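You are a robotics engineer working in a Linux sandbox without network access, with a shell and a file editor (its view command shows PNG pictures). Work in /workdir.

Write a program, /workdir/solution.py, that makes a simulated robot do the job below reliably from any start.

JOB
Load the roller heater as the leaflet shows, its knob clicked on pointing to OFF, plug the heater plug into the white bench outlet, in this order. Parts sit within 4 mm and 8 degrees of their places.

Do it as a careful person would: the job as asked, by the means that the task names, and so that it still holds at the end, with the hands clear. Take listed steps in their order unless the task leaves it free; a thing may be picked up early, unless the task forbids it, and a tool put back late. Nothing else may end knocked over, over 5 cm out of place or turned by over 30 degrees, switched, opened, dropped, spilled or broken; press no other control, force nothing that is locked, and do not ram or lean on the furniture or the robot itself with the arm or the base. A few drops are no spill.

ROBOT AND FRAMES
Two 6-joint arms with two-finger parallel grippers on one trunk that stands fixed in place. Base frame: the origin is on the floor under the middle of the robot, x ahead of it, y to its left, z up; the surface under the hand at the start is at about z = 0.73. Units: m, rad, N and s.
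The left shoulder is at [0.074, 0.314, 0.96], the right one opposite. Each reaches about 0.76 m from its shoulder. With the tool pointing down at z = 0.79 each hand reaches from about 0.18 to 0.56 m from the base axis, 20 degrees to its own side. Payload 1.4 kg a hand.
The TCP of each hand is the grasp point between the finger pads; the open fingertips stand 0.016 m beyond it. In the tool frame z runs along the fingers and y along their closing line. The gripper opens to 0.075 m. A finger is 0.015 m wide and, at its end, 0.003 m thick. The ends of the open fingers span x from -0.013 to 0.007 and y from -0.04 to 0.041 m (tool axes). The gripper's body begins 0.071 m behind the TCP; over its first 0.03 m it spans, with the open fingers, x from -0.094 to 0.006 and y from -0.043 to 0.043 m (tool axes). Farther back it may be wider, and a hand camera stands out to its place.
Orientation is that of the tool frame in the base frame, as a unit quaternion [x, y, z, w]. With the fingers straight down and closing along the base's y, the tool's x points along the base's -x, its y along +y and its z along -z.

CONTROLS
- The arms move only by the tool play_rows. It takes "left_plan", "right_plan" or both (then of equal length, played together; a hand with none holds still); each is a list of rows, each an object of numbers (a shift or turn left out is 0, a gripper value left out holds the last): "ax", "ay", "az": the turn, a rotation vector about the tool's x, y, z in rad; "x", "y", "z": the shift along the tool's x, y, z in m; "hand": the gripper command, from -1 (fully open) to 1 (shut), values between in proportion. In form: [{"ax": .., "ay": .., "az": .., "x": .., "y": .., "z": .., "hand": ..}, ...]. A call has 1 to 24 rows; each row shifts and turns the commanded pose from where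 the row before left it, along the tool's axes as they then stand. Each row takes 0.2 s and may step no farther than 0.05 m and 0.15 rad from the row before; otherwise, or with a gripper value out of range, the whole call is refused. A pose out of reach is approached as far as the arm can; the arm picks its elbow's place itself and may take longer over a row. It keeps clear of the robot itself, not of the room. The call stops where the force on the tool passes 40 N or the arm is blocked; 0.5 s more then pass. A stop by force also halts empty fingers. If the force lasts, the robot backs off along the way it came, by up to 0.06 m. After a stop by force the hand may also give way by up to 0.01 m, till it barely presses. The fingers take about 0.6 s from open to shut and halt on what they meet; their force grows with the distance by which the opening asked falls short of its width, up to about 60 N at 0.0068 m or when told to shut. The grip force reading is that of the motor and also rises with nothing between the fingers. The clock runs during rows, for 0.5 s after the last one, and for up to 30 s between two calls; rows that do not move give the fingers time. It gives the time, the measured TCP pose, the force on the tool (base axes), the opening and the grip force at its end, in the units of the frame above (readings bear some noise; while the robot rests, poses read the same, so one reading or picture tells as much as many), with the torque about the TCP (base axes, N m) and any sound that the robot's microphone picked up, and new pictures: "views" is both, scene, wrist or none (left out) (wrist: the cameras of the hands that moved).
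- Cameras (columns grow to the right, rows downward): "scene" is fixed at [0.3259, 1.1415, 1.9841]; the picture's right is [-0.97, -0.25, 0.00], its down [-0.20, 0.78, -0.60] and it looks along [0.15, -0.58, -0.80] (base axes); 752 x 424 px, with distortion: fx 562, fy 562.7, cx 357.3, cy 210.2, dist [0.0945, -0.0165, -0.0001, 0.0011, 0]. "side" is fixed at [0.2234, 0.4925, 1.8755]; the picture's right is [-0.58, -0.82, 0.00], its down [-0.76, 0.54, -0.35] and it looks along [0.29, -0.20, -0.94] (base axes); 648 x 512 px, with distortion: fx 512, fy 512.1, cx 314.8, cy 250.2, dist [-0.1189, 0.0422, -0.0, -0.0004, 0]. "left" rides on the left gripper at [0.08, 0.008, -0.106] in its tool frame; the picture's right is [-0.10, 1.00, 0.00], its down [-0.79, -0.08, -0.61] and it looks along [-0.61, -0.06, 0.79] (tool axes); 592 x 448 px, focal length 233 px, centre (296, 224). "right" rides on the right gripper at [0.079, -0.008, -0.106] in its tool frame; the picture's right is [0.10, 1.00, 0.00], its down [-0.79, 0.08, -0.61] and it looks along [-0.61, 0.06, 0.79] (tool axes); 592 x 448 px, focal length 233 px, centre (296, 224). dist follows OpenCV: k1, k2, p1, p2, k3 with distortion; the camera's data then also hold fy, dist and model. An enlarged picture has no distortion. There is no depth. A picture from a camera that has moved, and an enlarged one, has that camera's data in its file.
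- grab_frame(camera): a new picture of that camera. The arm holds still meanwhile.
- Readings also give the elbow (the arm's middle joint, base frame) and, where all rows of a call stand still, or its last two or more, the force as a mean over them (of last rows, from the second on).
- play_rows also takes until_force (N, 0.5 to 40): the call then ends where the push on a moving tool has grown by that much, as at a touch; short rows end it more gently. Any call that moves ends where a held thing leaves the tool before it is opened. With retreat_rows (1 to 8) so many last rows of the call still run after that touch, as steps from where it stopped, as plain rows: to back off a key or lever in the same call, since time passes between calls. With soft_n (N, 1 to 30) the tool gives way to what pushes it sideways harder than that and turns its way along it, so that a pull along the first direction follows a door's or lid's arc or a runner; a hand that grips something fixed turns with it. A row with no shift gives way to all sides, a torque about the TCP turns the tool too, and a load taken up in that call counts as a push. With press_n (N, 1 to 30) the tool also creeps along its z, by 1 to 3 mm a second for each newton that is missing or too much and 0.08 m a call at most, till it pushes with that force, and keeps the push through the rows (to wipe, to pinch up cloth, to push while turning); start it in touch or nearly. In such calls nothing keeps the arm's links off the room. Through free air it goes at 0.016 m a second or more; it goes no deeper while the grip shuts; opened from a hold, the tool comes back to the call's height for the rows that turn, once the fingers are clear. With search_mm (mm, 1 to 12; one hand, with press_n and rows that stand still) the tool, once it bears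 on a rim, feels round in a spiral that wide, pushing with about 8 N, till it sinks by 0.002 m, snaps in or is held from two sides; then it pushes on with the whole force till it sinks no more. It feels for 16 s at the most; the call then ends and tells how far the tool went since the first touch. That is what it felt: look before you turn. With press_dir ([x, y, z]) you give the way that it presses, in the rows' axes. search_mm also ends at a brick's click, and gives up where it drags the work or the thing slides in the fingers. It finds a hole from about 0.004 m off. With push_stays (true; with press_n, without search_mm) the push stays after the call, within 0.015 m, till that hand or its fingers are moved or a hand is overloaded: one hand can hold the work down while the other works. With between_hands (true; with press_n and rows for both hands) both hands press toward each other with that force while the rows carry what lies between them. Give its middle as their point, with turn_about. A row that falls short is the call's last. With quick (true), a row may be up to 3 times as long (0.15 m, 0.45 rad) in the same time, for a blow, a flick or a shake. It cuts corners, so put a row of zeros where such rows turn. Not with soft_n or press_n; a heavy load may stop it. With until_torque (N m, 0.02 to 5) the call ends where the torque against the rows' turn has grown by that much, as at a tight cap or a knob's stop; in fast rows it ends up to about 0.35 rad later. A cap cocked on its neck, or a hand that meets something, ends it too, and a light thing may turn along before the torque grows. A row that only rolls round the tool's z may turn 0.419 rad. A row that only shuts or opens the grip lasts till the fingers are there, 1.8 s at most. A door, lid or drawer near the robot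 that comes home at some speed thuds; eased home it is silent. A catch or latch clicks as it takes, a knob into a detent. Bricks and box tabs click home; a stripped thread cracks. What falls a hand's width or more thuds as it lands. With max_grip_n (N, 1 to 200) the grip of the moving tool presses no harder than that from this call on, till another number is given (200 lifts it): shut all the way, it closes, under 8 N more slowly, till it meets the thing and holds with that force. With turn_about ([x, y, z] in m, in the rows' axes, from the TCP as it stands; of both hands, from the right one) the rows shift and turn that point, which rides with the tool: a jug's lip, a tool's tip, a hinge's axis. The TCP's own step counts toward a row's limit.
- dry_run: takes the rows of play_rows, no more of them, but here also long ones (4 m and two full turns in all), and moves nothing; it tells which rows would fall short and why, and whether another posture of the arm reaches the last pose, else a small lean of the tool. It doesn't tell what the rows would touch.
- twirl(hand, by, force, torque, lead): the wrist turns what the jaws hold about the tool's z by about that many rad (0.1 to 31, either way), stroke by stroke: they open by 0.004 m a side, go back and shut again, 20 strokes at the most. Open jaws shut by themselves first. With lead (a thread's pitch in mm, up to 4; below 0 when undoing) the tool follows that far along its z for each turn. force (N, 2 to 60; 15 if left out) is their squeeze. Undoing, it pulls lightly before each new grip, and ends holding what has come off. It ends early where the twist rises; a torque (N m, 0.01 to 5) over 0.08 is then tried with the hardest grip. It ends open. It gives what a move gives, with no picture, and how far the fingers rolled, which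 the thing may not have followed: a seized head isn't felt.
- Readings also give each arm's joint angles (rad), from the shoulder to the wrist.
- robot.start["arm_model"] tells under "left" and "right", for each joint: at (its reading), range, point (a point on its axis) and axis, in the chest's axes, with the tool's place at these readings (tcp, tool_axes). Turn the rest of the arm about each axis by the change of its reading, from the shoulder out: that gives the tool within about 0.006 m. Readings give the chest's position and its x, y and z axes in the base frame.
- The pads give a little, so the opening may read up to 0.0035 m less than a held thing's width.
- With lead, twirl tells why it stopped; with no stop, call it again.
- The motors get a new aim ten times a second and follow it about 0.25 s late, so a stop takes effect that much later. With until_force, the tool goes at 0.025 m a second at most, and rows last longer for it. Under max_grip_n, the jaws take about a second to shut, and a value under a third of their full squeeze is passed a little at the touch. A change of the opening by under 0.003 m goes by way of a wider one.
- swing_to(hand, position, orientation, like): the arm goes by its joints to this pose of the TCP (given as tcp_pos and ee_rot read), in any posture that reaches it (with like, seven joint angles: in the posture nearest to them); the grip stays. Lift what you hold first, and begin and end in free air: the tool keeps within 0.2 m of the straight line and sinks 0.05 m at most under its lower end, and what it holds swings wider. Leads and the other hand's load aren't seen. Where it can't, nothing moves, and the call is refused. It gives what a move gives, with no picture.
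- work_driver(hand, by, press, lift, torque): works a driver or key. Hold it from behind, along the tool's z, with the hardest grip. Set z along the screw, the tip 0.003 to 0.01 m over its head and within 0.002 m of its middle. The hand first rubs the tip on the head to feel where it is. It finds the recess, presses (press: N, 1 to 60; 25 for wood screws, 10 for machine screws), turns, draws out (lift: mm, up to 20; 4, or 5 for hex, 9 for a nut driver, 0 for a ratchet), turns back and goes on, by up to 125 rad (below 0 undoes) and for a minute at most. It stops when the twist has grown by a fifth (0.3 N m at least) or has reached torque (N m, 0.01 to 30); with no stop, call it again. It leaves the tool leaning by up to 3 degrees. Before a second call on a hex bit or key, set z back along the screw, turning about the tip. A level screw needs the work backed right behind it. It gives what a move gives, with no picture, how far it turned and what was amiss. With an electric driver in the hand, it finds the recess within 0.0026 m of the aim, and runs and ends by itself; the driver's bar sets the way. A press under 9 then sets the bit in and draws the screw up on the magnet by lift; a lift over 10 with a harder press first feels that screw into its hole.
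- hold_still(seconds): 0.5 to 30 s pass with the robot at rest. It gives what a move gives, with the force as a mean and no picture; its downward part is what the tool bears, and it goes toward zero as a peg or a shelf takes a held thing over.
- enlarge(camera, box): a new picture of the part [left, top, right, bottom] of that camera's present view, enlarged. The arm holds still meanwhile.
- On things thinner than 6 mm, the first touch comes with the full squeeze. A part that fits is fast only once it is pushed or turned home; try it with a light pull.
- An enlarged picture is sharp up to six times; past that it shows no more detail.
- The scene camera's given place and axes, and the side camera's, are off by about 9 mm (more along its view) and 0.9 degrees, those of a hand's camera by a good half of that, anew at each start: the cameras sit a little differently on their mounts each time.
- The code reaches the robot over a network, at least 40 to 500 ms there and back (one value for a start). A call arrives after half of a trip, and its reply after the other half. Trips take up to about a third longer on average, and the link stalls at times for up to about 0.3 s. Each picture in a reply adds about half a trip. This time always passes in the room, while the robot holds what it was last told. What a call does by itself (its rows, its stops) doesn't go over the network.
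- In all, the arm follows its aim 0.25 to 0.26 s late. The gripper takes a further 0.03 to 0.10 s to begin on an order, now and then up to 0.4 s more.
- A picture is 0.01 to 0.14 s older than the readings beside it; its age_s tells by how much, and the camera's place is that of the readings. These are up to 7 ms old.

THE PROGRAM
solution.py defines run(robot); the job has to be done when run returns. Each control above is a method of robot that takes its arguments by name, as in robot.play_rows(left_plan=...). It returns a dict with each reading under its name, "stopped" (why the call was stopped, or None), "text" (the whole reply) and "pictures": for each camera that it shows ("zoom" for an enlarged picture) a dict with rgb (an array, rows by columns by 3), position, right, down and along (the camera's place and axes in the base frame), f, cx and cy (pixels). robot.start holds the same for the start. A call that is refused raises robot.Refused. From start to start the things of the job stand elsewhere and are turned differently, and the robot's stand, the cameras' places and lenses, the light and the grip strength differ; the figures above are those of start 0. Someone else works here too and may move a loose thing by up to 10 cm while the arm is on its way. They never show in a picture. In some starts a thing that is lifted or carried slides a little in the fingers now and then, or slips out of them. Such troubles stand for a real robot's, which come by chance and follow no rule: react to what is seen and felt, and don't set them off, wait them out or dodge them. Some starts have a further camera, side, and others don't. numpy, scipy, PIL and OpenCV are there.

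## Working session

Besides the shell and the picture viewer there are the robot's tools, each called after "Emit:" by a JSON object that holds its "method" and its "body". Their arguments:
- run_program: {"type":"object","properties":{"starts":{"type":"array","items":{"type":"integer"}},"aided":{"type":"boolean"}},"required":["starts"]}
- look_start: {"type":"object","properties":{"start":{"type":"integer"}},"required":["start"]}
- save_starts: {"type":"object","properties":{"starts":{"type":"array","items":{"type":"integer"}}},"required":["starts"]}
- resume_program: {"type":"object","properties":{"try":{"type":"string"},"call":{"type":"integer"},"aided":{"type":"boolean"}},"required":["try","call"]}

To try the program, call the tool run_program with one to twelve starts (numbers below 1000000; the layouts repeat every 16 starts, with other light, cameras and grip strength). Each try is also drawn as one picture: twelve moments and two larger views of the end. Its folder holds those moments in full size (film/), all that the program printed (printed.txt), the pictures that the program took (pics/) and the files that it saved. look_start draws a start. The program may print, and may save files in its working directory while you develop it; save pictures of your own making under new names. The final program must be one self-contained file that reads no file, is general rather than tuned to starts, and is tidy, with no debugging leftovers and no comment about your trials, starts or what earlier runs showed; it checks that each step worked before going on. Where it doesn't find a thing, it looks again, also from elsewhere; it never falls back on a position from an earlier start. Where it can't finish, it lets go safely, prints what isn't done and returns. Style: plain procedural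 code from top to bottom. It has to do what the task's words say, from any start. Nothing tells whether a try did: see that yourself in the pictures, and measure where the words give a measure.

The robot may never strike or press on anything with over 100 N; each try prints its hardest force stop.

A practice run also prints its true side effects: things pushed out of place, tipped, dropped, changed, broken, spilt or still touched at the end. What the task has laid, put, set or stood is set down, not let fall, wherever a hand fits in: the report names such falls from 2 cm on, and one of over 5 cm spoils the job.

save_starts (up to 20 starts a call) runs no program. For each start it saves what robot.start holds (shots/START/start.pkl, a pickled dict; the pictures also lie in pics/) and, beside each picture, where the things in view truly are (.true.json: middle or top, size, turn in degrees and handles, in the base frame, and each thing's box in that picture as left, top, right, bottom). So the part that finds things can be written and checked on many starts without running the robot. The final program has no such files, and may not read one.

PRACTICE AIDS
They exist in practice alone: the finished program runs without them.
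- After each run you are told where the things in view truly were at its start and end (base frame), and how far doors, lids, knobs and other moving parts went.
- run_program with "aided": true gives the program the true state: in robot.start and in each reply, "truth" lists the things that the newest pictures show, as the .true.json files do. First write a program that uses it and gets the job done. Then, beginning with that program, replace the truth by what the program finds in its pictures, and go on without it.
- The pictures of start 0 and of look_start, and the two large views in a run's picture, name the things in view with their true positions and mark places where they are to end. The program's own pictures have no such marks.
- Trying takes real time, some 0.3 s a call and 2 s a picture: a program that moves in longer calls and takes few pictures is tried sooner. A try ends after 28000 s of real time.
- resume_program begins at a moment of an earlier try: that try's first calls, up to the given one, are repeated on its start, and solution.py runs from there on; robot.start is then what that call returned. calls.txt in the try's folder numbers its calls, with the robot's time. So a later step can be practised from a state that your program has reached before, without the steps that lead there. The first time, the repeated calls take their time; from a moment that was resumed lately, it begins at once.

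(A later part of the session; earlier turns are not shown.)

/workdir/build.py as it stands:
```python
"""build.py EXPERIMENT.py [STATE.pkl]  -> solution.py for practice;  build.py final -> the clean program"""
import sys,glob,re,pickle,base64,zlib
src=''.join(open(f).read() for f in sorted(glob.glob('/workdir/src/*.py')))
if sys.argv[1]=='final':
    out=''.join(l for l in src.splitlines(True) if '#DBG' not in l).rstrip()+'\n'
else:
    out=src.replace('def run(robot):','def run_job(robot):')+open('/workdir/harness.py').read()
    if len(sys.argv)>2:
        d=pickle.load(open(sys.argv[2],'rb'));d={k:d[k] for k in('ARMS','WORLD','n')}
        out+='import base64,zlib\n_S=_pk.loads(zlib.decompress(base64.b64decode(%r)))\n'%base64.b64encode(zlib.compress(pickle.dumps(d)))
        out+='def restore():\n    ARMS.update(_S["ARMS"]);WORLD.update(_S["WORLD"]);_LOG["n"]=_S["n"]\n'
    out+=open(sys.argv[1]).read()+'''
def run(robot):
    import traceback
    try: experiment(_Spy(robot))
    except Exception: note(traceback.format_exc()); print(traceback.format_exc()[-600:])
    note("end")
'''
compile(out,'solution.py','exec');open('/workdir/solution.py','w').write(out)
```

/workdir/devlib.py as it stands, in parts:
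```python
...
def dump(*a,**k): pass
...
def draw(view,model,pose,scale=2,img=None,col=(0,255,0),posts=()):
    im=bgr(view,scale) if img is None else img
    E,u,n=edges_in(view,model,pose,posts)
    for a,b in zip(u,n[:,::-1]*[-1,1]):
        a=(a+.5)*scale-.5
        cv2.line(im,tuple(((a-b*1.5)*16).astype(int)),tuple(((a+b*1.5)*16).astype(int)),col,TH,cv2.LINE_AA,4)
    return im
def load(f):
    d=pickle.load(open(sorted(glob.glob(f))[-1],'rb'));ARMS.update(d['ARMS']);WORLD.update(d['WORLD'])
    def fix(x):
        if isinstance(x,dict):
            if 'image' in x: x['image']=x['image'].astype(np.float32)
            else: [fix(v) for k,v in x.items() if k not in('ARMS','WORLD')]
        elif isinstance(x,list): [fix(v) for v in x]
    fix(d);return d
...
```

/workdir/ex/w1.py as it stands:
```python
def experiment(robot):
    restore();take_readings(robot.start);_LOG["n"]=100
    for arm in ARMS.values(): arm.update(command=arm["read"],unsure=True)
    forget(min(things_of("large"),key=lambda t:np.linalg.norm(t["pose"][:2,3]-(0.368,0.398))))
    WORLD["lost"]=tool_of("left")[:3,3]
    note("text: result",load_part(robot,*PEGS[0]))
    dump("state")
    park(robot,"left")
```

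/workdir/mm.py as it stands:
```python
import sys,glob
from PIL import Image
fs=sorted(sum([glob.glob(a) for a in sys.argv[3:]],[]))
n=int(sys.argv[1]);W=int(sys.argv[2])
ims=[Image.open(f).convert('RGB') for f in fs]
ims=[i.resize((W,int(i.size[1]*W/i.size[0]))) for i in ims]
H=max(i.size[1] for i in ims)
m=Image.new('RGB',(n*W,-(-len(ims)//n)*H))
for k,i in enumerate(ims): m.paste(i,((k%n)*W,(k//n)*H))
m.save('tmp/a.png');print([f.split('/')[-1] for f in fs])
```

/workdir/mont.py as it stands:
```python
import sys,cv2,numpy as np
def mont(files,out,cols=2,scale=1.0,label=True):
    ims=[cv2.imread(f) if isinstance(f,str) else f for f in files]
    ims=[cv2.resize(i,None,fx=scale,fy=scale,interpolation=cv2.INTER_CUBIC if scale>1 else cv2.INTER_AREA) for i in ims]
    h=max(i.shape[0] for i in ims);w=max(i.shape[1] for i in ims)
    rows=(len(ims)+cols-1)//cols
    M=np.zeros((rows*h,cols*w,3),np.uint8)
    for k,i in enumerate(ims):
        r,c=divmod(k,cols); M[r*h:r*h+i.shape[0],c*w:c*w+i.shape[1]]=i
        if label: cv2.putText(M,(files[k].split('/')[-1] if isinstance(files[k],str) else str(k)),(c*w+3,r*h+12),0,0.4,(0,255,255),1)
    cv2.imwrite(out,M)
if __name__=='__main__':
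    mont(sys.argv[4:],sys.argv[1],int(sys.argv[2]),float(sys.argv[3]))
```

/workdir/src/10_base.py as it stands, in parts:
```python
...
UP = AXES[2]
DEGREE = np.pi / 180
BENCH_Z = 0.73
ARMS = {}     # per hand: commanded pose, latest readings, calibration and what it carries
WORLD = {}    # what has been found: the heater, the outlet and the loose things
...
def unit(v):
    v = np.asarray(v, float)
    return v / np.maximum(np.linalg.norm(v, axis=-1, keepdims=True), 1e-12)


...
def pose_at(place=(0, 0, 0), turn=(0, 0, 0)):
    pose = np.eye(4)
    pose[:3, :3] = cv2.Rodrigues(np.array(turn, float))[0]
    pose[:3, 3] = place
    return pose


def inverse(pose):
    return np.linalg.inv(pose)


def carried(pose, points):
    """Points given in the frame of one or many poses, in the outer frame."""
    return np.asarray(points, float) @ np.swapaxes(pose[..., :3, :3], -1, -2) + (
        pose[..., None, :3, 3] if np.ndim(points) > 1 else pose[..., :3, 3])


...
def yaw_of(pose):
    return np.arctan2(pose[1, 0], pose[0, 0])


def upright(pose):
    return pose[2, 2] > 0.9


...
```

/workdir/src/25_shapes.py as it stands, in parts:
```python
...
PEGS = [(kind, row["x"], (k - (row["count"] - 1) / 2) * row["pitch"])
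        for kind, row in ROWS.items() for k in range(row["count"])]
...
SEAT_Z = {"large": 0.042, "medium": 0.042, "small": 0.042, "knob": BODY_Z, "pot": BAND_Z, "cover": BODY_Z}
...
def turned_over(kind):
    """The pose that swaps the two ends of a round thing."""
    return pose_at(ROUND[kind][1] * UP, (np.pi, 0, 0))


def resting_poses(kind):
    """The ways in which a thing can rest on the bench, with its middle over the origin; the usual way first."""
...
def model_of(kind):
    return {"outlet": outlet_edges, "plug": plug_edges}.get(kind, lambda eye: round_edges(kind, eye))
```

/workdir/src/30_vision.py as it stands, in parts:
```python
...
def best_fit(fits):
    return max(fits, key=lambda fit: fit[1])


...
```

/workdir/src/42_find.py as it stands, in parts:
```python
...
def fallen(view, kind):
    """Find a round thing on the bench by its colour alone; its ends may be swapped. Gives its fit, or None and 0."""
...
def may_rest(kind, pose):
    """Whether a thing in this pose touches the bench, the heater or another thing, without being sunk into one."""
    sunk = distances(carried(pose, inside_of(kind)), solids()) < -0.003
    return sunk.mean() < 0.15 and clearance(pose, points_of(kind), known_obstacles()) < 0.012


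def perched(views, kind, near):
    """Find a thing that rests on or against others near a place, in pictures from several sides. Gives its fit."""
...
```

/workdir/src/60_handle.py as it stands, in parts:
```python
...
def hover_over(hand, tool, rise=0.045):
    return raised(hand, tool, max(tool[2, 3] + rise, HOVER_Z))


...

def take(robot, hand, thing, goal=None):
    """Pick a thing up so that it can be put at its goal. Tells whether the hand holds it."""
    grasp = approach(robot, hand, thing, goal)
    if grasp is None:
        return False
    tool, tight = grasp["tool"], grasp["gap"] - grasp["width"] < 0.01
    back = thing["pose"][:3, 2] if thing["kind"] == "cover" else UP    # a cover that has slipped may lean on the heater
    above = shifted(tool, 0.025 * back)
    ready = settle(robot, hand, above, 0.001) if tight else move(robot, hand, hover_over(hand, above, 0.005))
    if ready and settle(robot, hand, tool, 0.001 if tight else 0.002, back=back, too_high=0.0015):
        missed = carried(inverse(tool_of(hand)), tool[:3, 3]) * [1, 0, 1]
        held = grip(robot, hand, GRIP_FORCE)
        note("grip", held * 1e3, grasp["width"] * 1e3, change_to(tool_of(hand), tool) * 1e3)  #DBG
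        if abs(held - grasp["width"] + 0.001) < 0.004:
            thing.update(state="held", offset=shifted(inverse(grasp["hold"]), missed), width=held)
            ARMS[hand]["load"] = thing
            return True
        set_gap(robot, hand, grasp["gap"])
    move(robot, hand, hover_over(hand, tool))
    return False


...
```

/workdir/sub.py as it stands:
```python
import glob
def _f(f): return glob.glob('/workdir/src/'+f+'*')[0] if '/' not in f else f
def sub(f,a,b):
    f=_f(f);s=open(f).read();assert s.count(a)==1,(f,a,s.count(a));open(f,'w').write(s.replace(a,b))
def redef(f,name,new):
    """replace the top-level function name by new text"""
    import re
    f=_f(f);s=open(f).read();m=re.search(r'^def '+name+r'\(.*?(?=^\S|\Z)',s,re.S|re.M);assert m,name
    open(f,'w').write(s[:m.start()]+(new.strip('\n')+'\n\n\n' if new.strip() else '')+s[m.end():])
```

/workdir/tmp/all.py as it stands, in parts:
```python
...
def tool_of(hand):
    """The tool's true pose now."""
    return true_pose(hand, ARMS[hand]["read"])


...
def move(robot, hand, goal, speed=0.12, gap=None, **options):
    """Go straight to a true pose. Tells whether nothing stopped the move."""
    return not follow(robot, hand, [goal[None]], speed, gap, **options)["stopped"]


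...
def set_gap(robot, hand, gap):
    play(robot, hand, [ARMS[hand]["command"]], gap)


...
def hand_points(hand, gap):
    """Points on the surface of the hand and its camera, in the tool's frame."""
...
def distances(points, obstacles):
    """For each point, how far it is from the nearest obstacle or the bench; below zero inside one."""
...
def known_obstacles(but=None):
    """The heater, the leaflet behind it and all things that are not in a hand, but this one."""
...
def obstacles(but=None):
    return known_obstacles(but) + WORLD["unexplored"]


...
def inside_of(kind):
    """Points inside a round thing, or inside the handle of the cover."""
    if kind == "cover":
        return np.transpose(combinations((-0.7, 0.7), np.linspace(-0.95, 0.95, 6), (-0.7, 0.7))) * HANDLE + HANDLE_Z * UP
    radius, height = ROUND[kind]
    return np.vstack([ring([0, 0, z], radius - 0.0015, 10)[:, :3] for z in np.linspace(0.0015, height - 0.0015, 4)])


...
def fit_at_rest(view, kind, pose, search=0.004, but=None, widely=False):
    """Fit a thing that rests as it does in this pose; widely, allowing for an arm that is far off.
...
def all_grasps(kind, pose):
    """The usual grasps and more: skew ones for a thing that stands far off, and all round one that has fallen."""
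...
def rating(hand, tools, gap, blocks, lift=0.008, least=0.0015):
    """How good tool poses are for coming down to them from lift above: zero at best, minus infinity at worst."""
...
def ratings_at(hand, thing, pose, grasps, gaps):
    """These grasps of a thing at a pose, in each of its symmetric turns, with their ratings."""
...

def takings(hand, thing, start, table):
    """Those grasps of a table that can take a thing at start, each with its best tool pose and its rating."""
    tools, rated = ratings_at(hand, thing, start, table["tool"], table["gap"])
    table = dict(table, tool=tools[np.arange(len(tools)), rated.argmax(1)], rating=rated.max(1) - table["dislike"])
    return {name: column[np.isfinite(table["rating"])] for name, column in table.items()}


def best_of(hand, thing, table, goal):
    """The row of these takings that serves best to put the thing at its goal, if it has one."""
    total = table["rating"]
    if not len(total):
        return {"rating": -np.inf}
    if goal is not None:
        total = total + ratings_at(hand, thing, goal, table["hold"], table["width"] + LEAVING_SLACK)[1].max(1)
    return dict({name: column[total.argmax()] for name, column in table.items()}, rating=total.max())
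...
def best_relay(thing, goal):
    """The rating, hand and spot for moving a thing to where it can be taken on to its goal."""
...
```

```bash
cd /workdir; cat runs/060_start669/log.txt | grep -v resync| cut -c1-180 | head -30; ls runs/060_start669/*.pkl
```

```text
   0.0 #100 c0 search ['large'] left (np.float64(0.5298880050508106), np.float64(0.2460544974493663), 0.76) 0
 172.1 #101 c0   text: stopped in row 7 (left hand): the held thing left the tool; the commanded pose is now the measured one
 172.1 #101 c0 search ['large'] left (np.float64(0.5298880050508106), np.float64(0.2460544974493663), 0.76) 40
 175.3 #102 c0 renew [ 2.    2.85  3.43 -3.21 -7.92 -1.81]
 176.1 #103 c0 renewed [ 1.5   1.85  2.03 -3.75 -6.   -1.83]
 177.3 #105 c1 suspect large 0 None
 177.3 #105 c1 search ['large'] left (np.float64(0.5298880050508106), np.float64(0.2460544974493663), 0.76) -40
 182.8 #108 c1 suspect large 0 None
 182.8 #108 c5 suspect large 0.8632 (array([0.52, 0.24, 0.83]), array([-0.3 ,  0.92, -0.26]))
 199.6 #111 c5 renew [ 1.33 -3.29  0.32  1.09 -2.36 -7.37]
 200.4 #112 c5 renewed [ 2.53 -2.09  3.52  4.05 -5.71 -7.39]
 201.6 #114 c5 examine large right 0.7292 [0.5  0.3  0.81] [ 0.3  -0.92  0.27] True
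 201.6 #114 c6 load_part large -3.5495
 201.6 #114 c7 relay -3.1865 left (array([0.37, 0.31, 0.73]), array([0., 0., 1.]))
 201.6 #114 c7 approach left large [501.12 300.17 809.87] -3.5495 64.0355
 217.9 #119 c8 hover 0.7027 [ 9.52 -0.51 -7.19]
 219.4 #120 c8 astray left [-2.23  5.1  26.24 57.46 11.14 -1.09] [-4.1  0.2  5.3]
 220.8 #121 c8 astray left [ -0.42   4.36  54.35 143.29 -10.54 -12.09] [-3.6 -3.  11.9]
 220.8 #121 c8 settle left 0 [  -0.34   -3.23  -54.51 -143.49    6.53   18.72]
 222.2 #122 c8 load_part large -2.9405
 222.2 #122 c8 relay -2.4789 left (array([0.37, 0.31, 0.73]), array([0., 0., 1.]))
 222.2 #122 c9 approach left large [510.63 299.66 802.68] -2.9405 58.2962
 225.5 #123 c9 renew [ -0.62  -2.49  12.95  18.5  -15.6   -8.57]
 226.3 #124 c9 renewed [ -0.62  -2.29  12.85  20.5   -7.76 -10.73]
 227.4 #126 c9 hover 0.7 [-4.22 -3.74  5.25]
 230.2 #128 c9 astray left [  3.24   0.63  48.43  92.05 -23.47 -30.97] [-1.5 -2.8 10.1]
 230.2 #128 c9 settle left 0 [ -3.69   0.08 -48.3  -91.89  19.76  35.66]
 231.6 #129 c9 load_part large -2.7346
 231.6 #129 c10 relay -2.2657 left (array([0.37, 0.31, 0.73]), array([0., 0., 1.]))
 231.6 #129 c10 approach left large [506.41 295.92 807.93] -2.7346 64.2671
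runs/060_start669/d0105_search.pkl
runs/060_start669/d0108_search.pkl
runs/060_start669/d0114_examine.pkl
runs/060_start669/d0119_hover.pkl
runs/060_start669/d0126_hover.pkl
runs/060_start669/d0133_hover.pkl
runs/060_start669/d0140_hover.pkl
runs/060_start669/d0147_hover.pkl
runs/060_start669/d0154_hover.pkl
runs/060_start669/d0161_hover.pkl
runs/060_start669/d0168_hover.pkl
runs/060_start669/d0175_hover.pkl
runs/060_start669/d0182_hover.pkl
runs/060_start669/d0189_hover.pkl
runs/060_start669/d0196_hover.pkl
runs/060_start669/d0203_hover.pkl
runs/060_start669/d0210_hover.pkl
runs/060_start669/d0217_hover.pkl
runs/060_start669/d0224_hover.pkl
runs/060_start669/d0227_state.pkl
```

```bash
cd /workdir; ls runs/060_start669/pics | tr '\n' ' '; ls runs/060_start669/film; python mm.py 3 520 'runs/060_start669/pics/1[23]*.png' 'runs/055_start669/pics/12*.png'
```

```text
129_left.json 129_left.png 133_left.json 133_left.png 141_zoom.json 141_zoom.png 147_left.json 147_left.png 154_left.json 154_left.png 162_left.json 162_left.png 170_left.json 170_left.png 178_left.json 178_left.png 185_left.json 185_left.png 193_left.json 193_left.png 201_left.json 201_left.png 208_left.json 208_left.png 216_left.json 216_left.png 223_left.json 223_left.png 231_left.json 231_left.png 238_left.json 238_left.png 246_left.json 246_left.png 253_left.json 253_left.png 261_left.json 261_left.png 00_0s.png
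01_19s.png
02_47s.png
03_69s.png
04_89s.png
05_118s.png
06_145s.png
07_182s.png
08_217s.png
09_254s.png
10_319s.png
11_368s.png
['121_left.png', '128_left.png', '129_left.png', '133_left.png']
```

View /workdir/runs/060_start669/film.png

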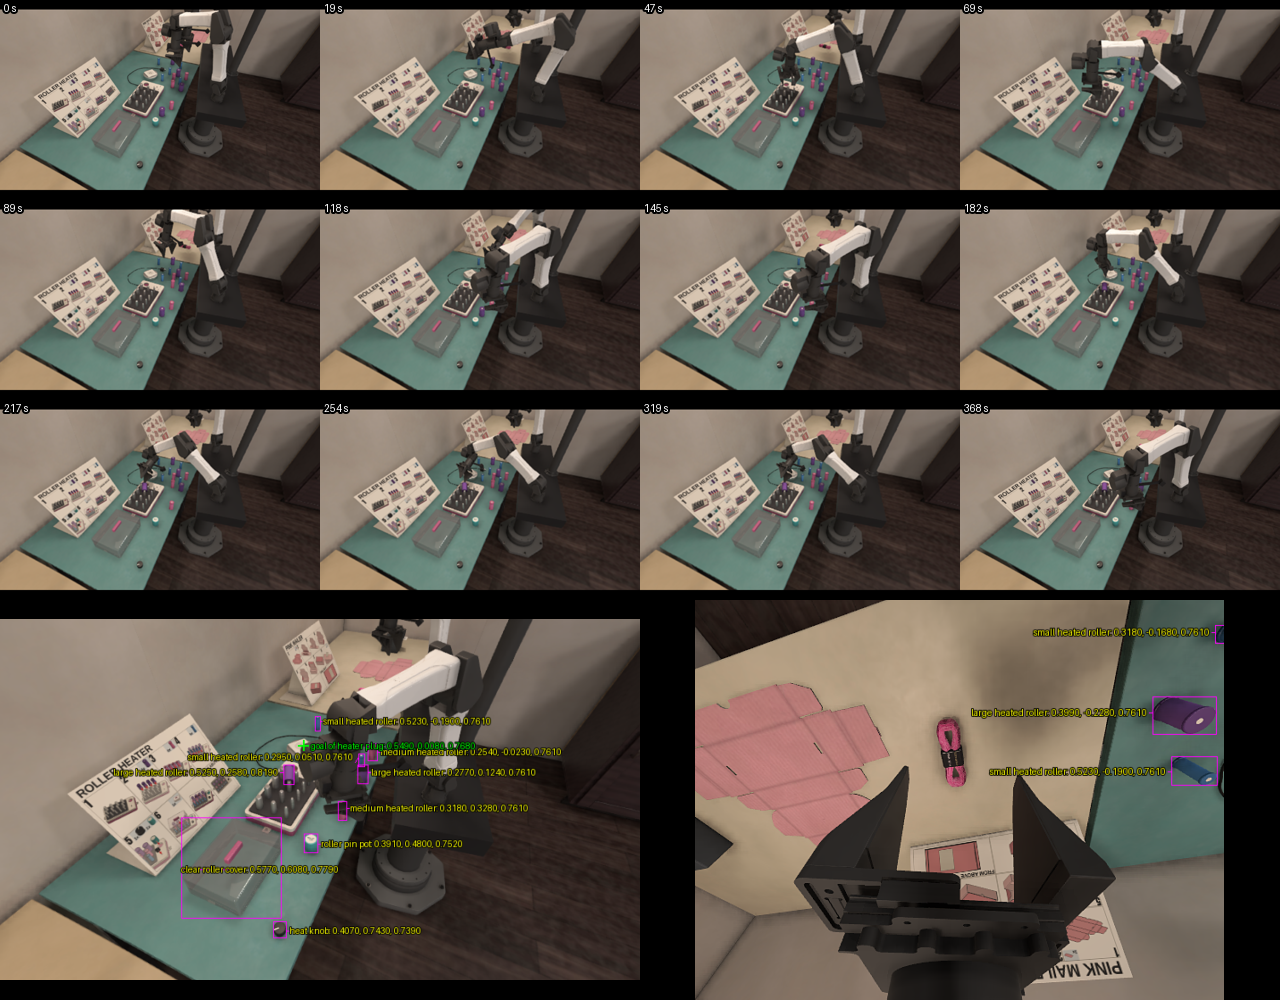

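```bash
cd /workdir; python mm.py 3 520 'runs/060_start669/pics/1[456]*.png' 'runs/055_start669/pics/11[89]*.png' 'runs/055_start669/pics/121*.png'; cat devlib.py
```

```text
['119_zoom.png', '121_left.png', '141_zoom.png', '147_left.png', '154_left.png', '162_left.png']
import glob,pickle,json,sys,time
def _load():
    s=''.join(open(f).read() for f in sorted(glob.glob('/workdir/src/*.py')))
    open('/workdir/tmp/all.py','w').write(s)
    return compile(s,'/workdir/tmp/all.py','exec')
exec(_load())
from mont import mont
np.set_printoptions(precision=3,suppress=True,linewidth=200)
TR=pickle.load(open('/workdir/truth.pkl','rb'))
VERB=True;TH=1
def note(*a):
    if VERB: print(*[round(x,4) if isinstance(x,float) else x for x in a])
def dump(*a,**k): pass
def loadlog(d): return pickle.load(open(d+'/log.pkl','rb'))
def start_of(s): return pickle.load(open(f'/workdir/shots/{s%16}/start.pkl','rb'))
def read_of(r,h): return pose_at(r[h+"_tcp_pos"],Rotation.from_quat(r[h+"_ee_rot"]).as_rotvec())
def bgr(view,scale=1): return cv2.resize(np.clip(view['image'][...,::-1],0,255).astype(np.uint8),None,fx=scale,fy=scale,interpolation=cv2.INTER_CUBIC)
def draw(view,model,pose,scale=2,img=None,col=(0,255,0),posts=()):
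    im=bgr(view,scale) if img is None else img
    E,u,n=edges_in(view,model,pose,posts)
    for a,b in zip(u,n[:,::-1]*[-1,1]):
        a=(a+.5)*scale-.5
        cv2.line(im,tuple(((a-b*1.5)*16).astype(int)),tuple(((a+b*1.5)*16).astype(int)),col,TH,cv2.LINE_AA,4)
    return im
def load(f):
    d=pickle.load(open(sorted(glob.glob(f))[-1],'rb'));ARMS.update(d['ARMS']);WORLD.update(d['WORLD'])
    def fix(x):
        if isinstance(x,dict):
            if 'image' in x: x['image']=x['image'].astype(np.float32)
            else: [fix(v) for k,v in x.items() if k not in('ARMS','WORLD')]
        elif isinstance(x,list): [fix(v) for v in x]
    fix(d);return d
def truth(s,name): return [t for t in TR[s%16] if name in t['name']]
def sub(f,a,b):
    f='/workdir/src/'+f if '/' not in f else f
    s=open(f).read();assert s.count(a)==1,(f,a,s.count(a));open(f,'w').write(s.replace(a,b))
def shape_fit(groups,make,H,names,reaches=(8,6,4,3,2,2),sig=.003,faint=2.):
    """groups: dicts view,pose,spread ; make(H)->model whose row count doesn't depend on small changes of H"""
    H=dict(H)
    for g in groups: g.setdefault('start',g['pose'])
    for reach in reaches:
        M=make(H);Ms=[make({**H,k:H[k]+1e-6}) for k in names];As=np.eye(len(names))/sig**2;bs=np.zeros(len(names))
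        for g in groups:
            v=g['view'];pose,g['share'],A=fit_edges([v],M,g['pose'],g['spread'],(reach,),g.get('posts',()),faint=faint);g['pose']=pose
            if g['share']<.15: continue
            eye=carried(inverse(pose),v['pose'][:3,3]);E=M(eye);rows,u,n=edges_in(v,M,pose,g.get('posts',()))
            keys={tuple(r):i for i,r in enumerate(E)};idx=[keys[tuple(r)] for r in rows]
            off,st=nearest_edges(v,u,n,rows[:,9],reach);X=carried(pose,rows[:,:3])
            G=np.stack([((project(v,X+1e-5*e)-u)*n).sum(1)/1e-5 for e in np.eye(3)],1)
            Js=[]
            for m in Ms:
                E2=m(eye);Js.append((G*((E2[idx,:3]-rows[:,:3])@pose[:3,:3].T)).sum(1)/1e-6 if len(E2)==len(E) else np.zeros(len(rows)))
            Js=np.stack(Js,1);Js[np.abs(Js)>5e4]=0;J=np.hstack([G,np.cross(X-pose[:3,3],G),Js]);s=max(.5,reach/3)
            w=np.clip((st-faint)/(3*faint),0,1)/(1+(off/s)**2)**2/(2*s)**2
            A=J.T@(J*w[:,None]);b=J.T@(w*off);P=np.diag(1/np.array(g['spread'])**2);A[:6,:6]+=P;b[:6]-=P@change_to(pose,g['start'])
            K=np.linalg.solve(A[:6,:6],A[:6,6:]);As+=A[6:,6:]-A[6:,:6]@K;bs+=b[6:]-K.T@b[:6]
        for k,x in zip(names,np.linalg.solve(As,bs)): H[k]+=x
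    print(np.round([g['share'] for g in groups],2),{k:round(float(H[k])*1e3,2) for k in names})
    return H
def closeups(name):
    for s in (2,9,12,15):
        d=load(f'runs/009_start{s}/d*close.pkl')
        for v in d['close'][name]:
            if v: yield s,v
def crop(im,v,c,r,scale):
    u=project(v,c)*scale;h=int(r*v['f']/np.linalg.norm(c-v['pose'][:3,3])*scale);im=np.pad(im,((h,h),(h,h),(0,0)));x,y=np.clip(u.astype(int),0,np.array(im.shape[1::-1])-2*h)
    return cv2.resize(im[y:y+2*h,x:x+2*h],(300,300),interpolation=cv2.INTER_AREA)[::-1,::-1]
def layout(s):
    begin(start_of(s));WORLD.update(pickle.load(open('/workdir/tmp/lay.pkl','rb'))[s])
```

View /workdir/tmp/a.png

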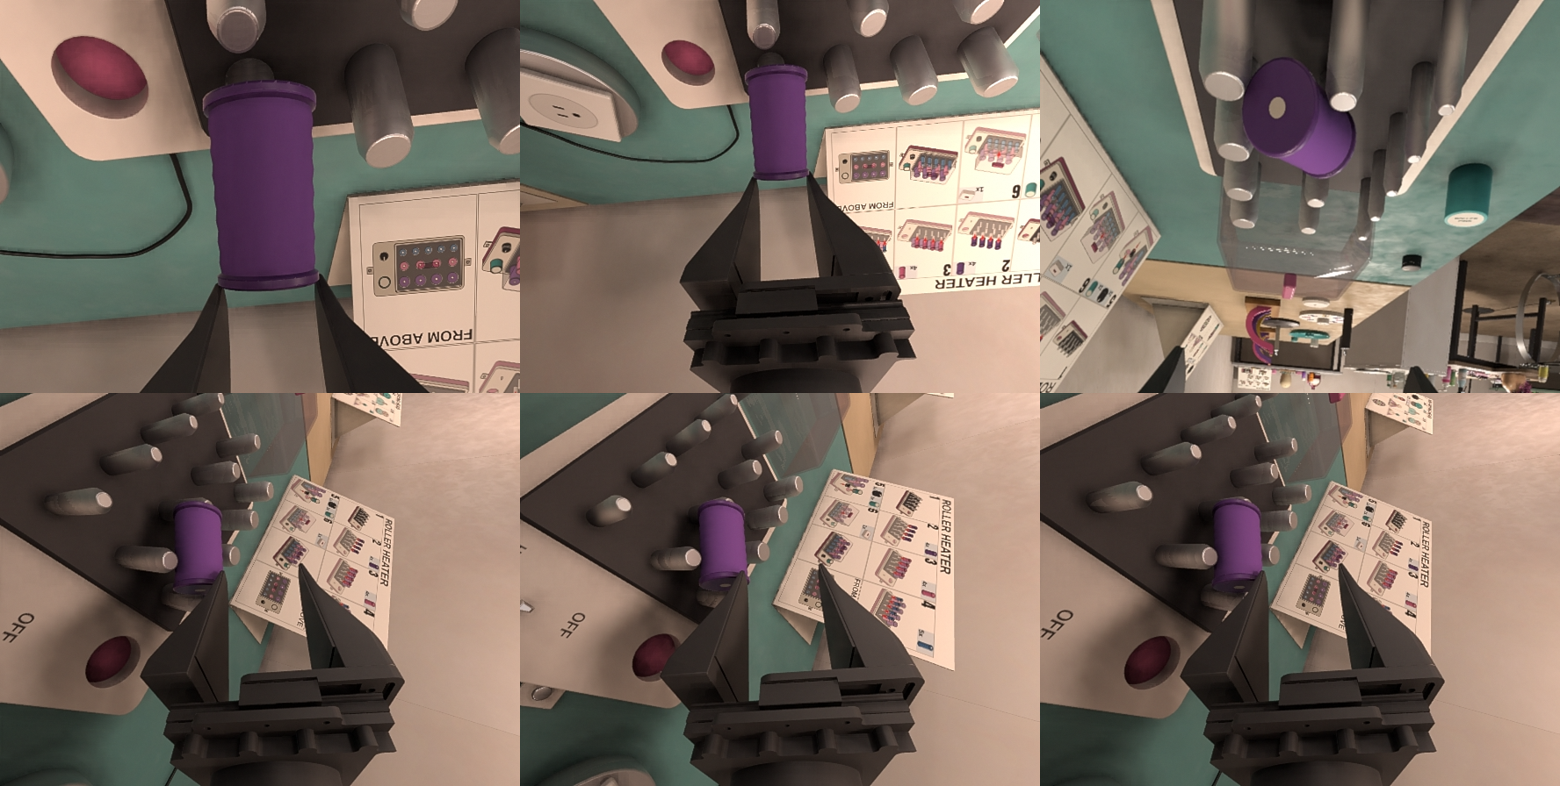

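```bash
cd /workdir; cat > t93.py <<'E'
exec(open('devlib.py').read())
for n in (119,126):
    d=load('runs/060_start669/d0%d_hover.pkl'%n)
    t=tool_of('left');H=WORLD['heater']
    print('tool in heater',(inverse(H)@t));print(ARMS['left']['joints'])
    print('cam',carried(inverse(H),d['view']['pose'][:3,3]))
    P=carried(t,hand_points('left',ARMS['left']['gap']));D=distances(P,obstacles());k=D.argsort()[:5];print(D[k],hand_points('left',.05)[k]);print(P[:,2].min())
    print('roller',inverse(H)@d['pose'])
print([(t['kind'],carried(inverse(H),t['pose'][:3,3])) for t in WORLD['things']])
E
python t93.py
```

```text
tool in heater [[-0.943  0.202  0.263  0.021]
 [ 0.324  0.392  0.861 -0.077]
 [ 0.071  0.897 -0.435  0.147]
 [ 0.     0.     0.     1.   ]]
[0.463, 0.984, 0.0, 1.162, 0.918, 2.665, -0.119]
cam [-0.08  -0.141  0.204]
[-0.001 -0.     0.001  0.002  0.002] [[-0.005 -0.028  0.016]
 [ 0.006 -0.028  0.016]
 [-0.01  -0.029  0.009]
 [-0.002 -0.029  0.009]
 [-0.005 -0.025  0.016]]
0.8436913142512169
roller [[ 0.907 -0.095  0.409  0.005]
 [ 0.42   0.26  -0.87  -0.03 ]
 [-0.024  0.961  0.276  0.073]
 [ 0.     0.     0.     1.   ]]
tool in heater [[-0.906  0.371  0.203  0.028]
 [ 0.357  0.413  0.838 -0.081]
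 [ 0.227  0.832 -0.506  0.146]
 [ 0.     0.     0.     1.   ]]
[0.452, 1.087, 0.0, 0.946, 1.122, 2.583, -0.204]
cam [-0.063 -0.14   0.223]
[0.005 0.007 0.008 0.008 0.009] [[-0.005 -0.028  0.016]
 [-0.01  -0.029  0.009]
 [-0.005 -0.025  0.016]
 [ 0.006 -0.028  0.016]
 [-0.002 -0.029  0.009]]
0.8430008641570477
roller [[ 0.904 -0.098  0.417  0.002]
 [ 0.427  0.26  -0.866 -0.034]
 [-0.024  0.961  0.277  0.078]
 [ 0.     0.     0.     1.   ]]
[('outlet', array([ 0.079, -0.298,  0.038])), ('pot', array([-0.16 ,  0.136, -0.   ])), ('medium', array([-0.207, -0.028, -0.   ])), ('small', array([-0.035, -0.287, -0.   ])), ('medium', array([-0.136, -0.244, -0.   ])), ('cover', array([ 0.002,  0.298, -0.   ])), ('knob', array([-0.191,  0.4  , -0.   ])), ('small', array([-0.177, -0.303, -0.   ])), ('large', array([-0.209, -0.235, -0.   ])), ('plug', array([ 0.006, -0.416,  0.014])), ('small', array([-0.115, -0.517, -0.   ])), ('large', array([-0.13 , -0.403, -0.   ])), ('medium', array([-0.204, -0.386, -0.   ])), ('small', array([-0.058, -0.394, -0.   ])), ('medium', array([-0.114, -0.336, -0.   ])), ('small', array([ 0.089, -0.5  , -0.   ])), ('large', array([-0.026, -0.559, -0.   ])), ('large', array([ 0.005, -0.03 ,  0.073]))]
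```

View /workdir/runs/060_start669/film/09_254s.png

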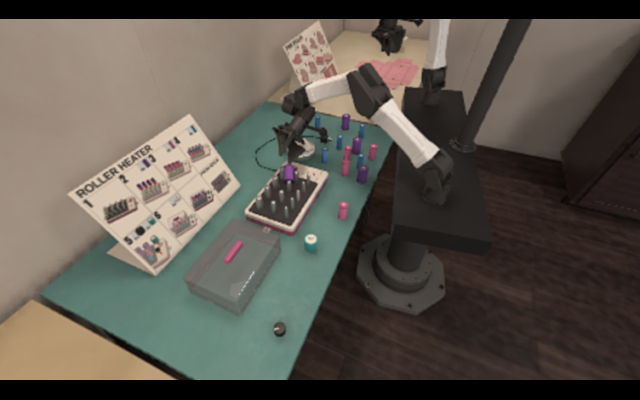

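```bash
cd /workdir; cat > t94.py <<'E'
exec(open('devlib.py').read())
VERB=False
d=load('runs/056_start673/d*_world.pkl');H=WORLD['heater'];print(H[:3,3],yaw_of(H)/DEGREE)
WORLD['things']=[t for t in WORLD['things'] if t['kind'] in('outlet','cover')]
print([(t['kind'],t['pose'][:3,3]) for t in WORLD['things']])
kind='medium'
xs=np.arange(0.66,0.87,0.02);ys=np.arange(0.5,-0.05,-0.04)
print('     ',*['%4d'%(x*100) for x in xs])
for y in ys:
    row=[]
    for x in xs:
        ok=n=0
        for yaw in np.arange(0,180,30)*DEGREE:
            pose=pose_at((x,y,BENCH_Z),yaw*UP)@resting_poses(kind)[2]
            if distances(carried(pose,inside_of(kind)),known_obstacles()).min()<0: continue
            t=dict(kind=kind,pose=pose,state='loose');n+=1
            ok+=any(len(takings(h,t,pose,all_grasps(kind,pose))['rating']) for h in ('left',))
        row.append('   .' if not n else ' %d/%d'%(ok,n))
    print('%5.2f'%y,*row)
E
time python t94.py; grep -n "behind\|lost\|relay" runs/056_start673/log.txt | head; python mm.py 4 400 'runs/055_start673/film/0[4-9]*' 'runs/055_start673/film/1*'
```

```text
[0.594 0.379 0.73 ] -11.17976754981686
[('cover', array([0.624, 0.688, 0.73 ])), ('outlet', array([0.616, 0.068, 0.766]))]
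        66   68   70   72   74   76   78   80   82   84   86
 0.50    .    .  0/1  0/4  0/6  0/6  0/6  0/4    .    .    .
 0.46    .    .    .  0/1  0/6  0/6  0/6  0/2    .    .    .
 0.42    .    .    .  0/2  0/6  0/6  0/6    .    .    .    .
 0.38    .    .    .  0/4  0/6  0/6  0/2    .    .    .    .
 0.34    .    .  0/1  0/6  0/6  0/6  0/1    .    .    .    .
 0.30    .    .  0/2  0/6  0/6  0/6  0/3    .    .    .    .
 0.26    .    .  0/6  3/6  0/6  0/6  0/6  0/6  0/6  0/6  0/6
 0.22    .  0/2  2/6  3/6  1/6  1/6  0/6  0/6  0/6  0/6  0/6
 0.18  1/1  2/5  5/6  3/6  0/6  0/6  0/6  0/6  0/6  0/6  0/6
 0.14  2/3  4/6  3/6  2/6  1/6  1/6  0/6  0/6  0/6  0/6  0/6
 0.10    .    .  1/3  0/6  0/6  0/6  0/6  0/6  0/6  0/6  0/6
 0.06    .    .  0/2  0/6  1/6  0/6  0/6  0/6  0/6  0/6  0/6
 0.02    .  0/2  1/6  0/6  0/6  0/6  0/6  0/6  0/6  0/6  0/6
-0.02  3/6  2/6  1/6  0/6  0/6  0/6  0/6  0/6  0/6  0/6  0/6
19: 132.8 #85 c15 behind large [0.71 0.34 0.73] -inf
20: 132.8 #85 c18 relay -2.74 left (array([0.43, 0.31, 0.73]), array([-0., -0.,  1.]))
32: 180.1 #103 c19 behind medium [0.73 0.12 0.73] -0.9388
33: 180.1 #103 c19 behind medium [ 0.5  -0.09  0.73] -0.0417
34: 180.1 #103 c19 behind medium [0.73 0.12 0.73] -0.9388
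35: 180.1 #103 c19 behind medium [ 0.5  -0.09  0.73] -0.0417
36: 180.1 #103 c19 behind medium [0.73 0.12 0.73] -0.9388
37: 180.1 #103 c19 behind medium [ 0.5  -0.09  0.73] -0.0417
88: 270.7 #161 c22 lost left large 0.0004 [ 0.29 -0.09  0.86]
330: 753.0 #457 c36 relay -5.4477 left (array([0.51, 0.66, 0.73]), array([-0., -0.,  1.]))
['04_103s.png', '05_131s.png', '06_166s.png', '07_207s.png', '08_259s.png', '09_327s.png', '10_384s.png', '11_468s.png']
real	0m23.949s
user	0m23.473s
sys	0m0.672s
```

View /workdir/tmp/a.png

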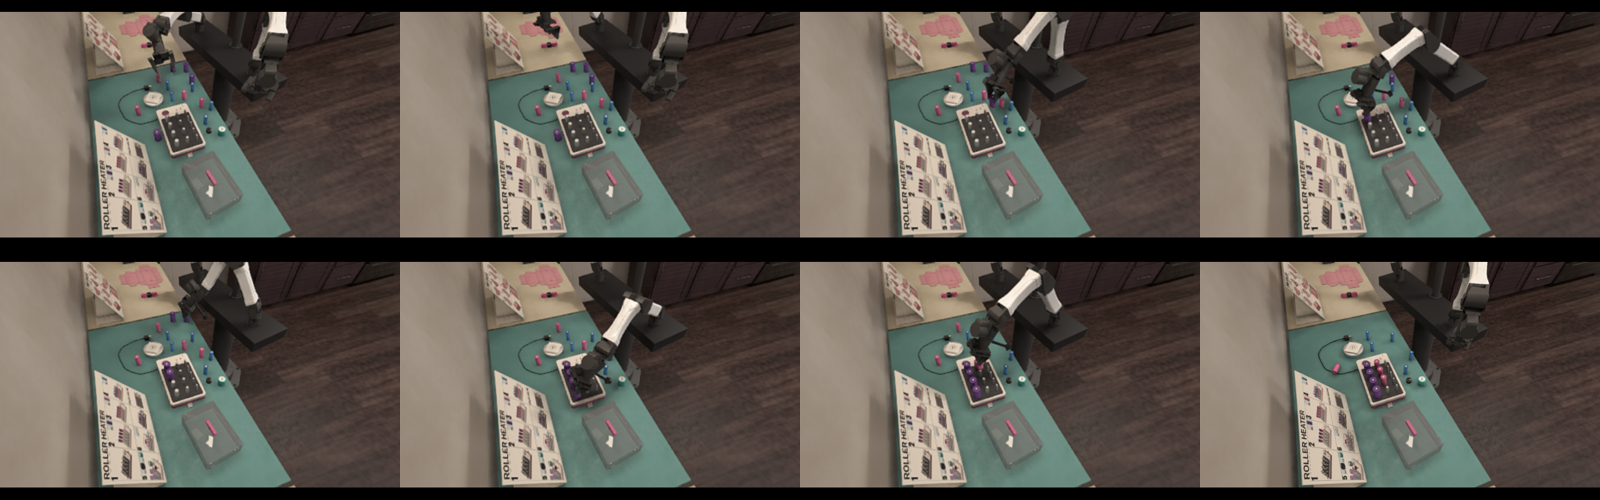

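```bash
cd /workdir; cat > e12.py <<'E'
from sub import *
redef('55','takings','''def takings(hand, thing, start, table):
    """Those grasps of a table that can take a thing at start, each with its best tool pose and its rating.

    No finger can get under a fallen thing, and a tool pose that has failed before is liked less.
    """
    tools, rated = ratings_at(hand, thing, start, table["tool"], table["gap"])
    if not upright(start):
        slope = np.abs(tools[..., 2, 1])
        rated = np.where(slope < 0.6, rated - 4 * slope ** 2, -np.inf)
    for failed in thing.get("failures", ()):
        rated = rated - 2 * np.exp(-5 * (((tools - failed) * [1, 1, 1, 10]) ** 2).sum((-1, -2)))
    table = dict(table, tool=tools[np.arange(len(tools)), rated.argmax(1)], rating=rated.max(1) - table["dislike"])
    return {name: column[np.isfinite(table["rating"])] for name, column in table.items()}
''')
sub('60','''    back = thing["pose"][:3, 2] if thing["kind"] == "cover" else UP    # a cover that has slipped may lean on the heater
''','''    back = way_in(thing, tool)
''')
sub('60','''def take(robot''','''def way_in(thing, tool):
    """Where the open fingers come from: square to the cover, which may lean, along their pads to a fallen thing."""
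    if thing["kind"] == "cover":
        return thing["pose"][:3, 2]
    return UP if upright(thing["pose"]) else unit(UP - tool[2, 1] * tool[:3, 1])


def take(robot''')
sub('60','''        set_gap(robot, hand, grasp["gap"])
    move(robot, hand, hover_over(hand, tool))
''','''        set_gap(robot, hand, grasp["gap"])
    thing.setdefault("failures", []).append(tool)
    move(robot, hand, hover_over(hand, above, 0.02))
''')
E
python e12.py; sed -i 's/_LOG\["n"\]=100/_LOG["n"]=101/' ex/w1.py; python build.py ex/w1.py runs/056_start669/d0085_world.pkl
```

```text
(no output)
```

Emit:
{"method": "resume_program", "body": {"try": "055_start669", "call": 101}}

```text
start 669: the program ran to its end; ended at 220 s after 14 calls; force stops 0; side effects: none; picture: runs/061_start669/film.png
truly, at the start (base frame, m): large heated roller middle [0.399, -0.228, 0.761], turned 25.0 degrees; large heated roller middle [0.277, 0.124, 0.761], turned 84.0 degrees; large heated roller middle [0.368, 0.398, 0.761], turned 83.0 degrees; large heated roller middle [0.324, -0.054, 0.761], turned 33.0 degrees; medium heated roller middle [0.346, 0.102, 0.761], turned 68.0 degrees; medium heated roller middle [0.351, 0.01, 0.761], turned -66.0 degrees; medium heated roller middle [0.254, -0.023, 0.761], turned 68.0 degrees; medium heated roller middle [0.318, 0.328, 0.761], turned 161.0 degrees; small heated roller middle [0.44, 0.042, 0.761], turned 75.0 degrees; small heated roller middle [0.397, -0.06, 0.761], turned 16.0 degrees; small heated roller middle [0.318, -0.168, 0.761], turned -160.0 degrees; small heated roller middle [0.295, 0.051, 0.761], turned -148.0 degrees; small heated roller middle [0.523, -0.19, 0.761], turned -30.0 degrees; roller pin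 pot middle [0.391, 0.48, 0.752], turned -175.0 degrees; clear roller cover middle [0.577, 0.608, 0.779], turned -100.0 degrees; heat knob middle [0.407, 0.743, 0.739], turned -56.0 degrees
truly, at the end (base frame, m): large heated roller middle [0.399, -0.228, 0.761], turned 25.0 degrees; large heated roller middle [0.277, 0.124, 0.761], turned 84.0 degrees; large heated roller middle [0.533, 0.25, 0.806], turned 15.0 degrees; large heated roller middle [0.324, -0.054, 0.761], turned 33.0 degrees; medium heated roller middle [0.346, 0.102, 0.761], turned 68.0 degrees; medium heated roller middle [0.351, 0.01, 0.761], turned -66.0 degrees; medium heated roller middle [0.254, -0.023, 0.761], turned 68.0 degrees; medium heated roller middle [0.318, 0.328, 0.761], turned 161.0 degrees; small heated roller middle [0.44, 0.042, 0.761], turned 75.0 degrees; small heated roller middle [0.397, -0.06, 0.761], turned 16.0 degrees; small heated roller middle [0.318, -0.168, 0.761], turned -160.0 degrees; small heated roller middle [0.295, 0.051, 0.761], turned -148.0 degrees; small heated roller middle [0.523, -0.19, 0.761], turned -30.0 degrees; roller pin pot middle [0.391, 0.48, 0.752], turned -175.0 degrees; clear roller cover middle [0.577, 0.608, 0.779], turned -100.0 degrees; heat knob middle [0.407, 0.743, 0.739], turned -56.0 degrees
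```

```bash
cd /workdir; cat runs/061_start669/log.txt | grep -v resync| cut -c1-150 | head -30; ls runs/061_start669/*.pkl
```

```text
   0.0 #101 c0 search ['large'] left (np.float64(0.5421240377155645), np.float64(0.24551141857438996), 0.76) 0
 175.9 #102 c0 renew [-1.08 -0.03  1.8  -5.75 -2.25 -0.21]
 176.8 #103 c0 renewed [ 0.22  0.47  1.7  -1.93 -4.53  0.18]
 178.0 #105 c1 suspect large 0 None
 178.0 #105 c1 search ['large'] left (np.float64(0.5421240377155645), np.float64(0.24551141857438996), 0.76) 40
 182.2 #108 c1 suspect large 0 None
 182.2 #108 c1 search ['large'] left (np.float64(0.5421240377155645), np.float64(0.24551141857438996), 0.76) -40
 187.7 #111 c1 suspect large 0 None
 187.7 #111 c7 suspect large 0.741 (array([0.52, 0.24, 0.83]), array([ 0.13,  0.69, -0.71]))
 199.9 #114 c8 examine large left 0.75 [0.6  0.35 0.74] [-0.15 -0.99  0.  ] False
 199.9 #114 c8 load_part large -inf
 199.9 #114 c8 relay -inf None None
 199.9 #114 c9 approach left large [593.02 290.05 748.71] -inf 180.0
 199.9 #114 c9 load_part large -inf
 199.9 #114 c9 relay -inf None None
 199.9 #114 c10 approach left large [593.02 290.05 748.71] -inf 180.0
 199.9 #114 c10 load_part large -inf
 199.9 #114 c10 relay -inf None None
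 199.9 #114 c11 approach left large [593.02 290.05 748.71] -inf 180.0
 199.9 #114 c11 load_part large -inf
 199.9 #114 c11 relay -inf None None
 199.9 #114 c12 approach left large [593.02 290.05 748.71] -inf 180.0
 199.9 #114 c12 load_part large -inf
 199.9 #114 c12 relay -inf None None
 199.9 #114 c13 approach left large [593.02 290.05 748.71] -inf 180.0
 199.9 #114 c13 load_part large -inf
 199.9 #114 c13 relay -inf None None
 199.9 #114 c14 approach left large [593.02 290.05 748.71] -inf 180.0
 199.9 #114 c14 load_part large -inf
 199.9 #114 c14 relay -inf None None
runs/061_start669/d0105_search.pkl
runs/061_start669/d0108_search.pkl
runs/061_start669/d0111_search.pkl
runs/061_start669/d0114_examine.pkl
runs/061_start669/d0114_state.pkl
```

```bash
cd /workdir; grep -n "def fit_thing" -A32 src/42_find.py; grep -n "def posts" -A16 src/*.py; grep -n "def fit_or_seek" -A22 src/30_vision.py; cat > t95.py <<'E'
exec(open('devlib.py').read())
vs=[load('runs/061_start669/d0%d_search.pkl'%n)['view'] for n in (105,108,111)]
p,s=perched(vs,'large',(0.542,0.2455));print(p,s)
d=load('runs/061_start669/d0114_examine.pkl');v=d['view']
f=fallen(v,'large');print(f, f[0] is not None and may_rest('large',f[0]))
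fits=[fit_at_rest(v,'large',p@e,widely=True) for e in (pose_at(),turned_over('large'))]
for q in fits: print(q)
ims=[draw(v,model_of('large'),q[0],1)[::-1,::-1] for q in [f]*(f[0] is not None)+fits]
cv2.imwrite('tmp/a.png',np.hstack(ims))
pickle.dump((vs,p),open('tmp/w.pkl','wb'))
t=dict(kind='large',pose=best_fit(fits)[0],state='loose')
for e in (pose_at(),turned_over('large')):
    t['pose']=t['pose']@e
    print(t['pose'][:3,2],[ (h,len(takings(h,t,t['pose'],all_grasps('large',t['pose']))['rating'])) for h in ARMS], best_relay(t,WORLD['heater']@pose_at((*PEGS[0][1:],SEAT_Z['large'])))[:2])
E
python t95.py
```

```text
307:def fit_thing(view, kind, pose, spread, search=0.004, but=None, axes=AXES, enough=0.75):
308-    """Fit a thing's edges from a pose that is off by about search. Gives the pose and the share of edges met."""
309-    if kind == "cover":
310-        return fit_cover(view, pose, spread, axes)
311-    return fit_or_seek(view, model_of(kind), pose, spread, search, posts(but) + peg_posts(), axes, enough)
312-
313-
src/42_find.py:273:def posts(but=None):
src/42_find.py-274-    """The upright round things, as far as they hide others."""
src/42_find.py-275-    return [(*thing["pose"][:2, 3], ROUND[thing["kind"]][0], thing["pose"][2, 3],
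src/42_find.py-276-             thing["pose"][2, 3] + ROUND[thing["kind"]][1])
src/42_find.py-277-            for thing in WORLD["things"] if thing is not but and thing["kind"] in ROUND and upright(thing["pose"])
src/42_find.py-278-            and thing["state"] != "held"]
src/42_find.py-279-
src/42_find.py-280-
src/42_find.py-281-def peg_posts():
src/42_find.py-282-    return [(*carried(WORLD["heater"], (x, y, 0))[:2], ROWS[kind]["peg"] + 0.001, BENCH_Z, BENCH_Z + PEG_TOP)
src/42_find.py-283-            for kind, x, y in PEGS]
src/42_find.py-284-
src/42_find.py-285-
src/42_find.py-286-def tinted(view):
src/42_find.py-287-    """A picture of how pink things are, in which the clear cover shows best."""
src/42_find.py-288-    pink = cv2.GaussianBlur(view["image"] @ np.float32([2.5, -5, 2.5]), (0, 0), 0.7)
src/42_find.py-289-    on_handle = cv2.dilate((pink > 100).astype(np.uint8), np.ones((7, 7)))
284:def fit_or_seek(view, model, pose, spread, search, posts, axes=AXES, enough=0.75):
285-    """Fit a model that should be off by search at most; if that goes badly, seek it three times as far off."""
286-    widest = max(search * view["f"] / np.linalg.norm(pose[:3, 3] - view["pose"][:3, 3]), 3)
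287-    reaches = np.geomspace(widest, 1.5, 2 + int(np.log(widest / 1.5) / 0.45))
288-    fitted, share, _ = fit_edges([view], model, pose, spread, reaches, posts, axes)
289-    if share < enough:
290-        shift = (swung_onto_edges(view, model, pose, 2 * int(1.5 * widest), posts=posts) - pose)[:3, 3]
291-        second, second_share, _ = fit_edges([view], model, shifted(pose, shift), spread, reaches, posts, axes)
292-        if second_share > share:
293-            return second, second_share
294-    return fitted, share
295-
296-
297-def swung_onto_edges(view, model, pose, span, rolls=(0.0,), posts=()):
298-    """Coarse search: swing the model about the camera, by up to span pixels, onto the picture's edges."""
299-    soft = cv2.GaussianBlur(view["image"], (0, 0), 1.4)
300-    gradient = np.dstack([cv2.Sobel(soft, cv2.CV_32F, 1, 0), cv2.Sobel(soft, cv2.CV_32F, 0, 1)]) / 24
301-    gradient = np.pad(gradient, ((span, span), (span, span), (0, 0)))
302-    steps = np.arange(0, 2 * span + 1, 2)
303-    eye = pose_at(view["pose"][:3, 3])
304-    best, best_score = pose, -1
305-    for roll in rolls:
306-        rolled = eye @ pose_at(turn=roll * unit(pose[:3, 3] - eye[:3, 3])) @ inverse(eye) @ pose
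[[-0.979  0.153  0.134  0.518]
 [ 0.203  0.698  0.687  0.241]
 [ 0.011  0.7   -0.714  0.829]
 [ 0.     0.     0.     1.   ]] 0.7349397590361446
(array([[ 0.   , -0.988, -0.153,  0.602],
       [ 0.   ,  0.153, -0.988,  0.351],
       [ 1.   , -0.   ,  0.   ,  0.742],
       [ 0.   ,  0.   ,  0.   ,  1.   ]]), 0.75) False
(array([[-0.977,  0.156,  0.144,  0.516],
       [ 0.211,  0.68 ,  0.702,  0.24 ],
       [ 0.012,  0.717, -0.697,  0.829],
       [ 0.   ,  0.   ,  0.   ,  1.   ]]), 0.7058823529411765)
(array([[-0.982, -0.141, -0.122,  0.524],
       [ 0.186, -0.699, -0.691,  0.282],
       [ 0.012, -0.702,  0.713,  0.785],
       [ 0.   ,  0.   ,  0.   ,  1.   ]]), 0.7049180327868853)
[ 0.144  0.702 -0.697] [('left', 0), ('right', 0)] (-inf, None)
[-0.144 -0.702  0.697] [('left', 0), ('right', 0)] (-inf, None)
```

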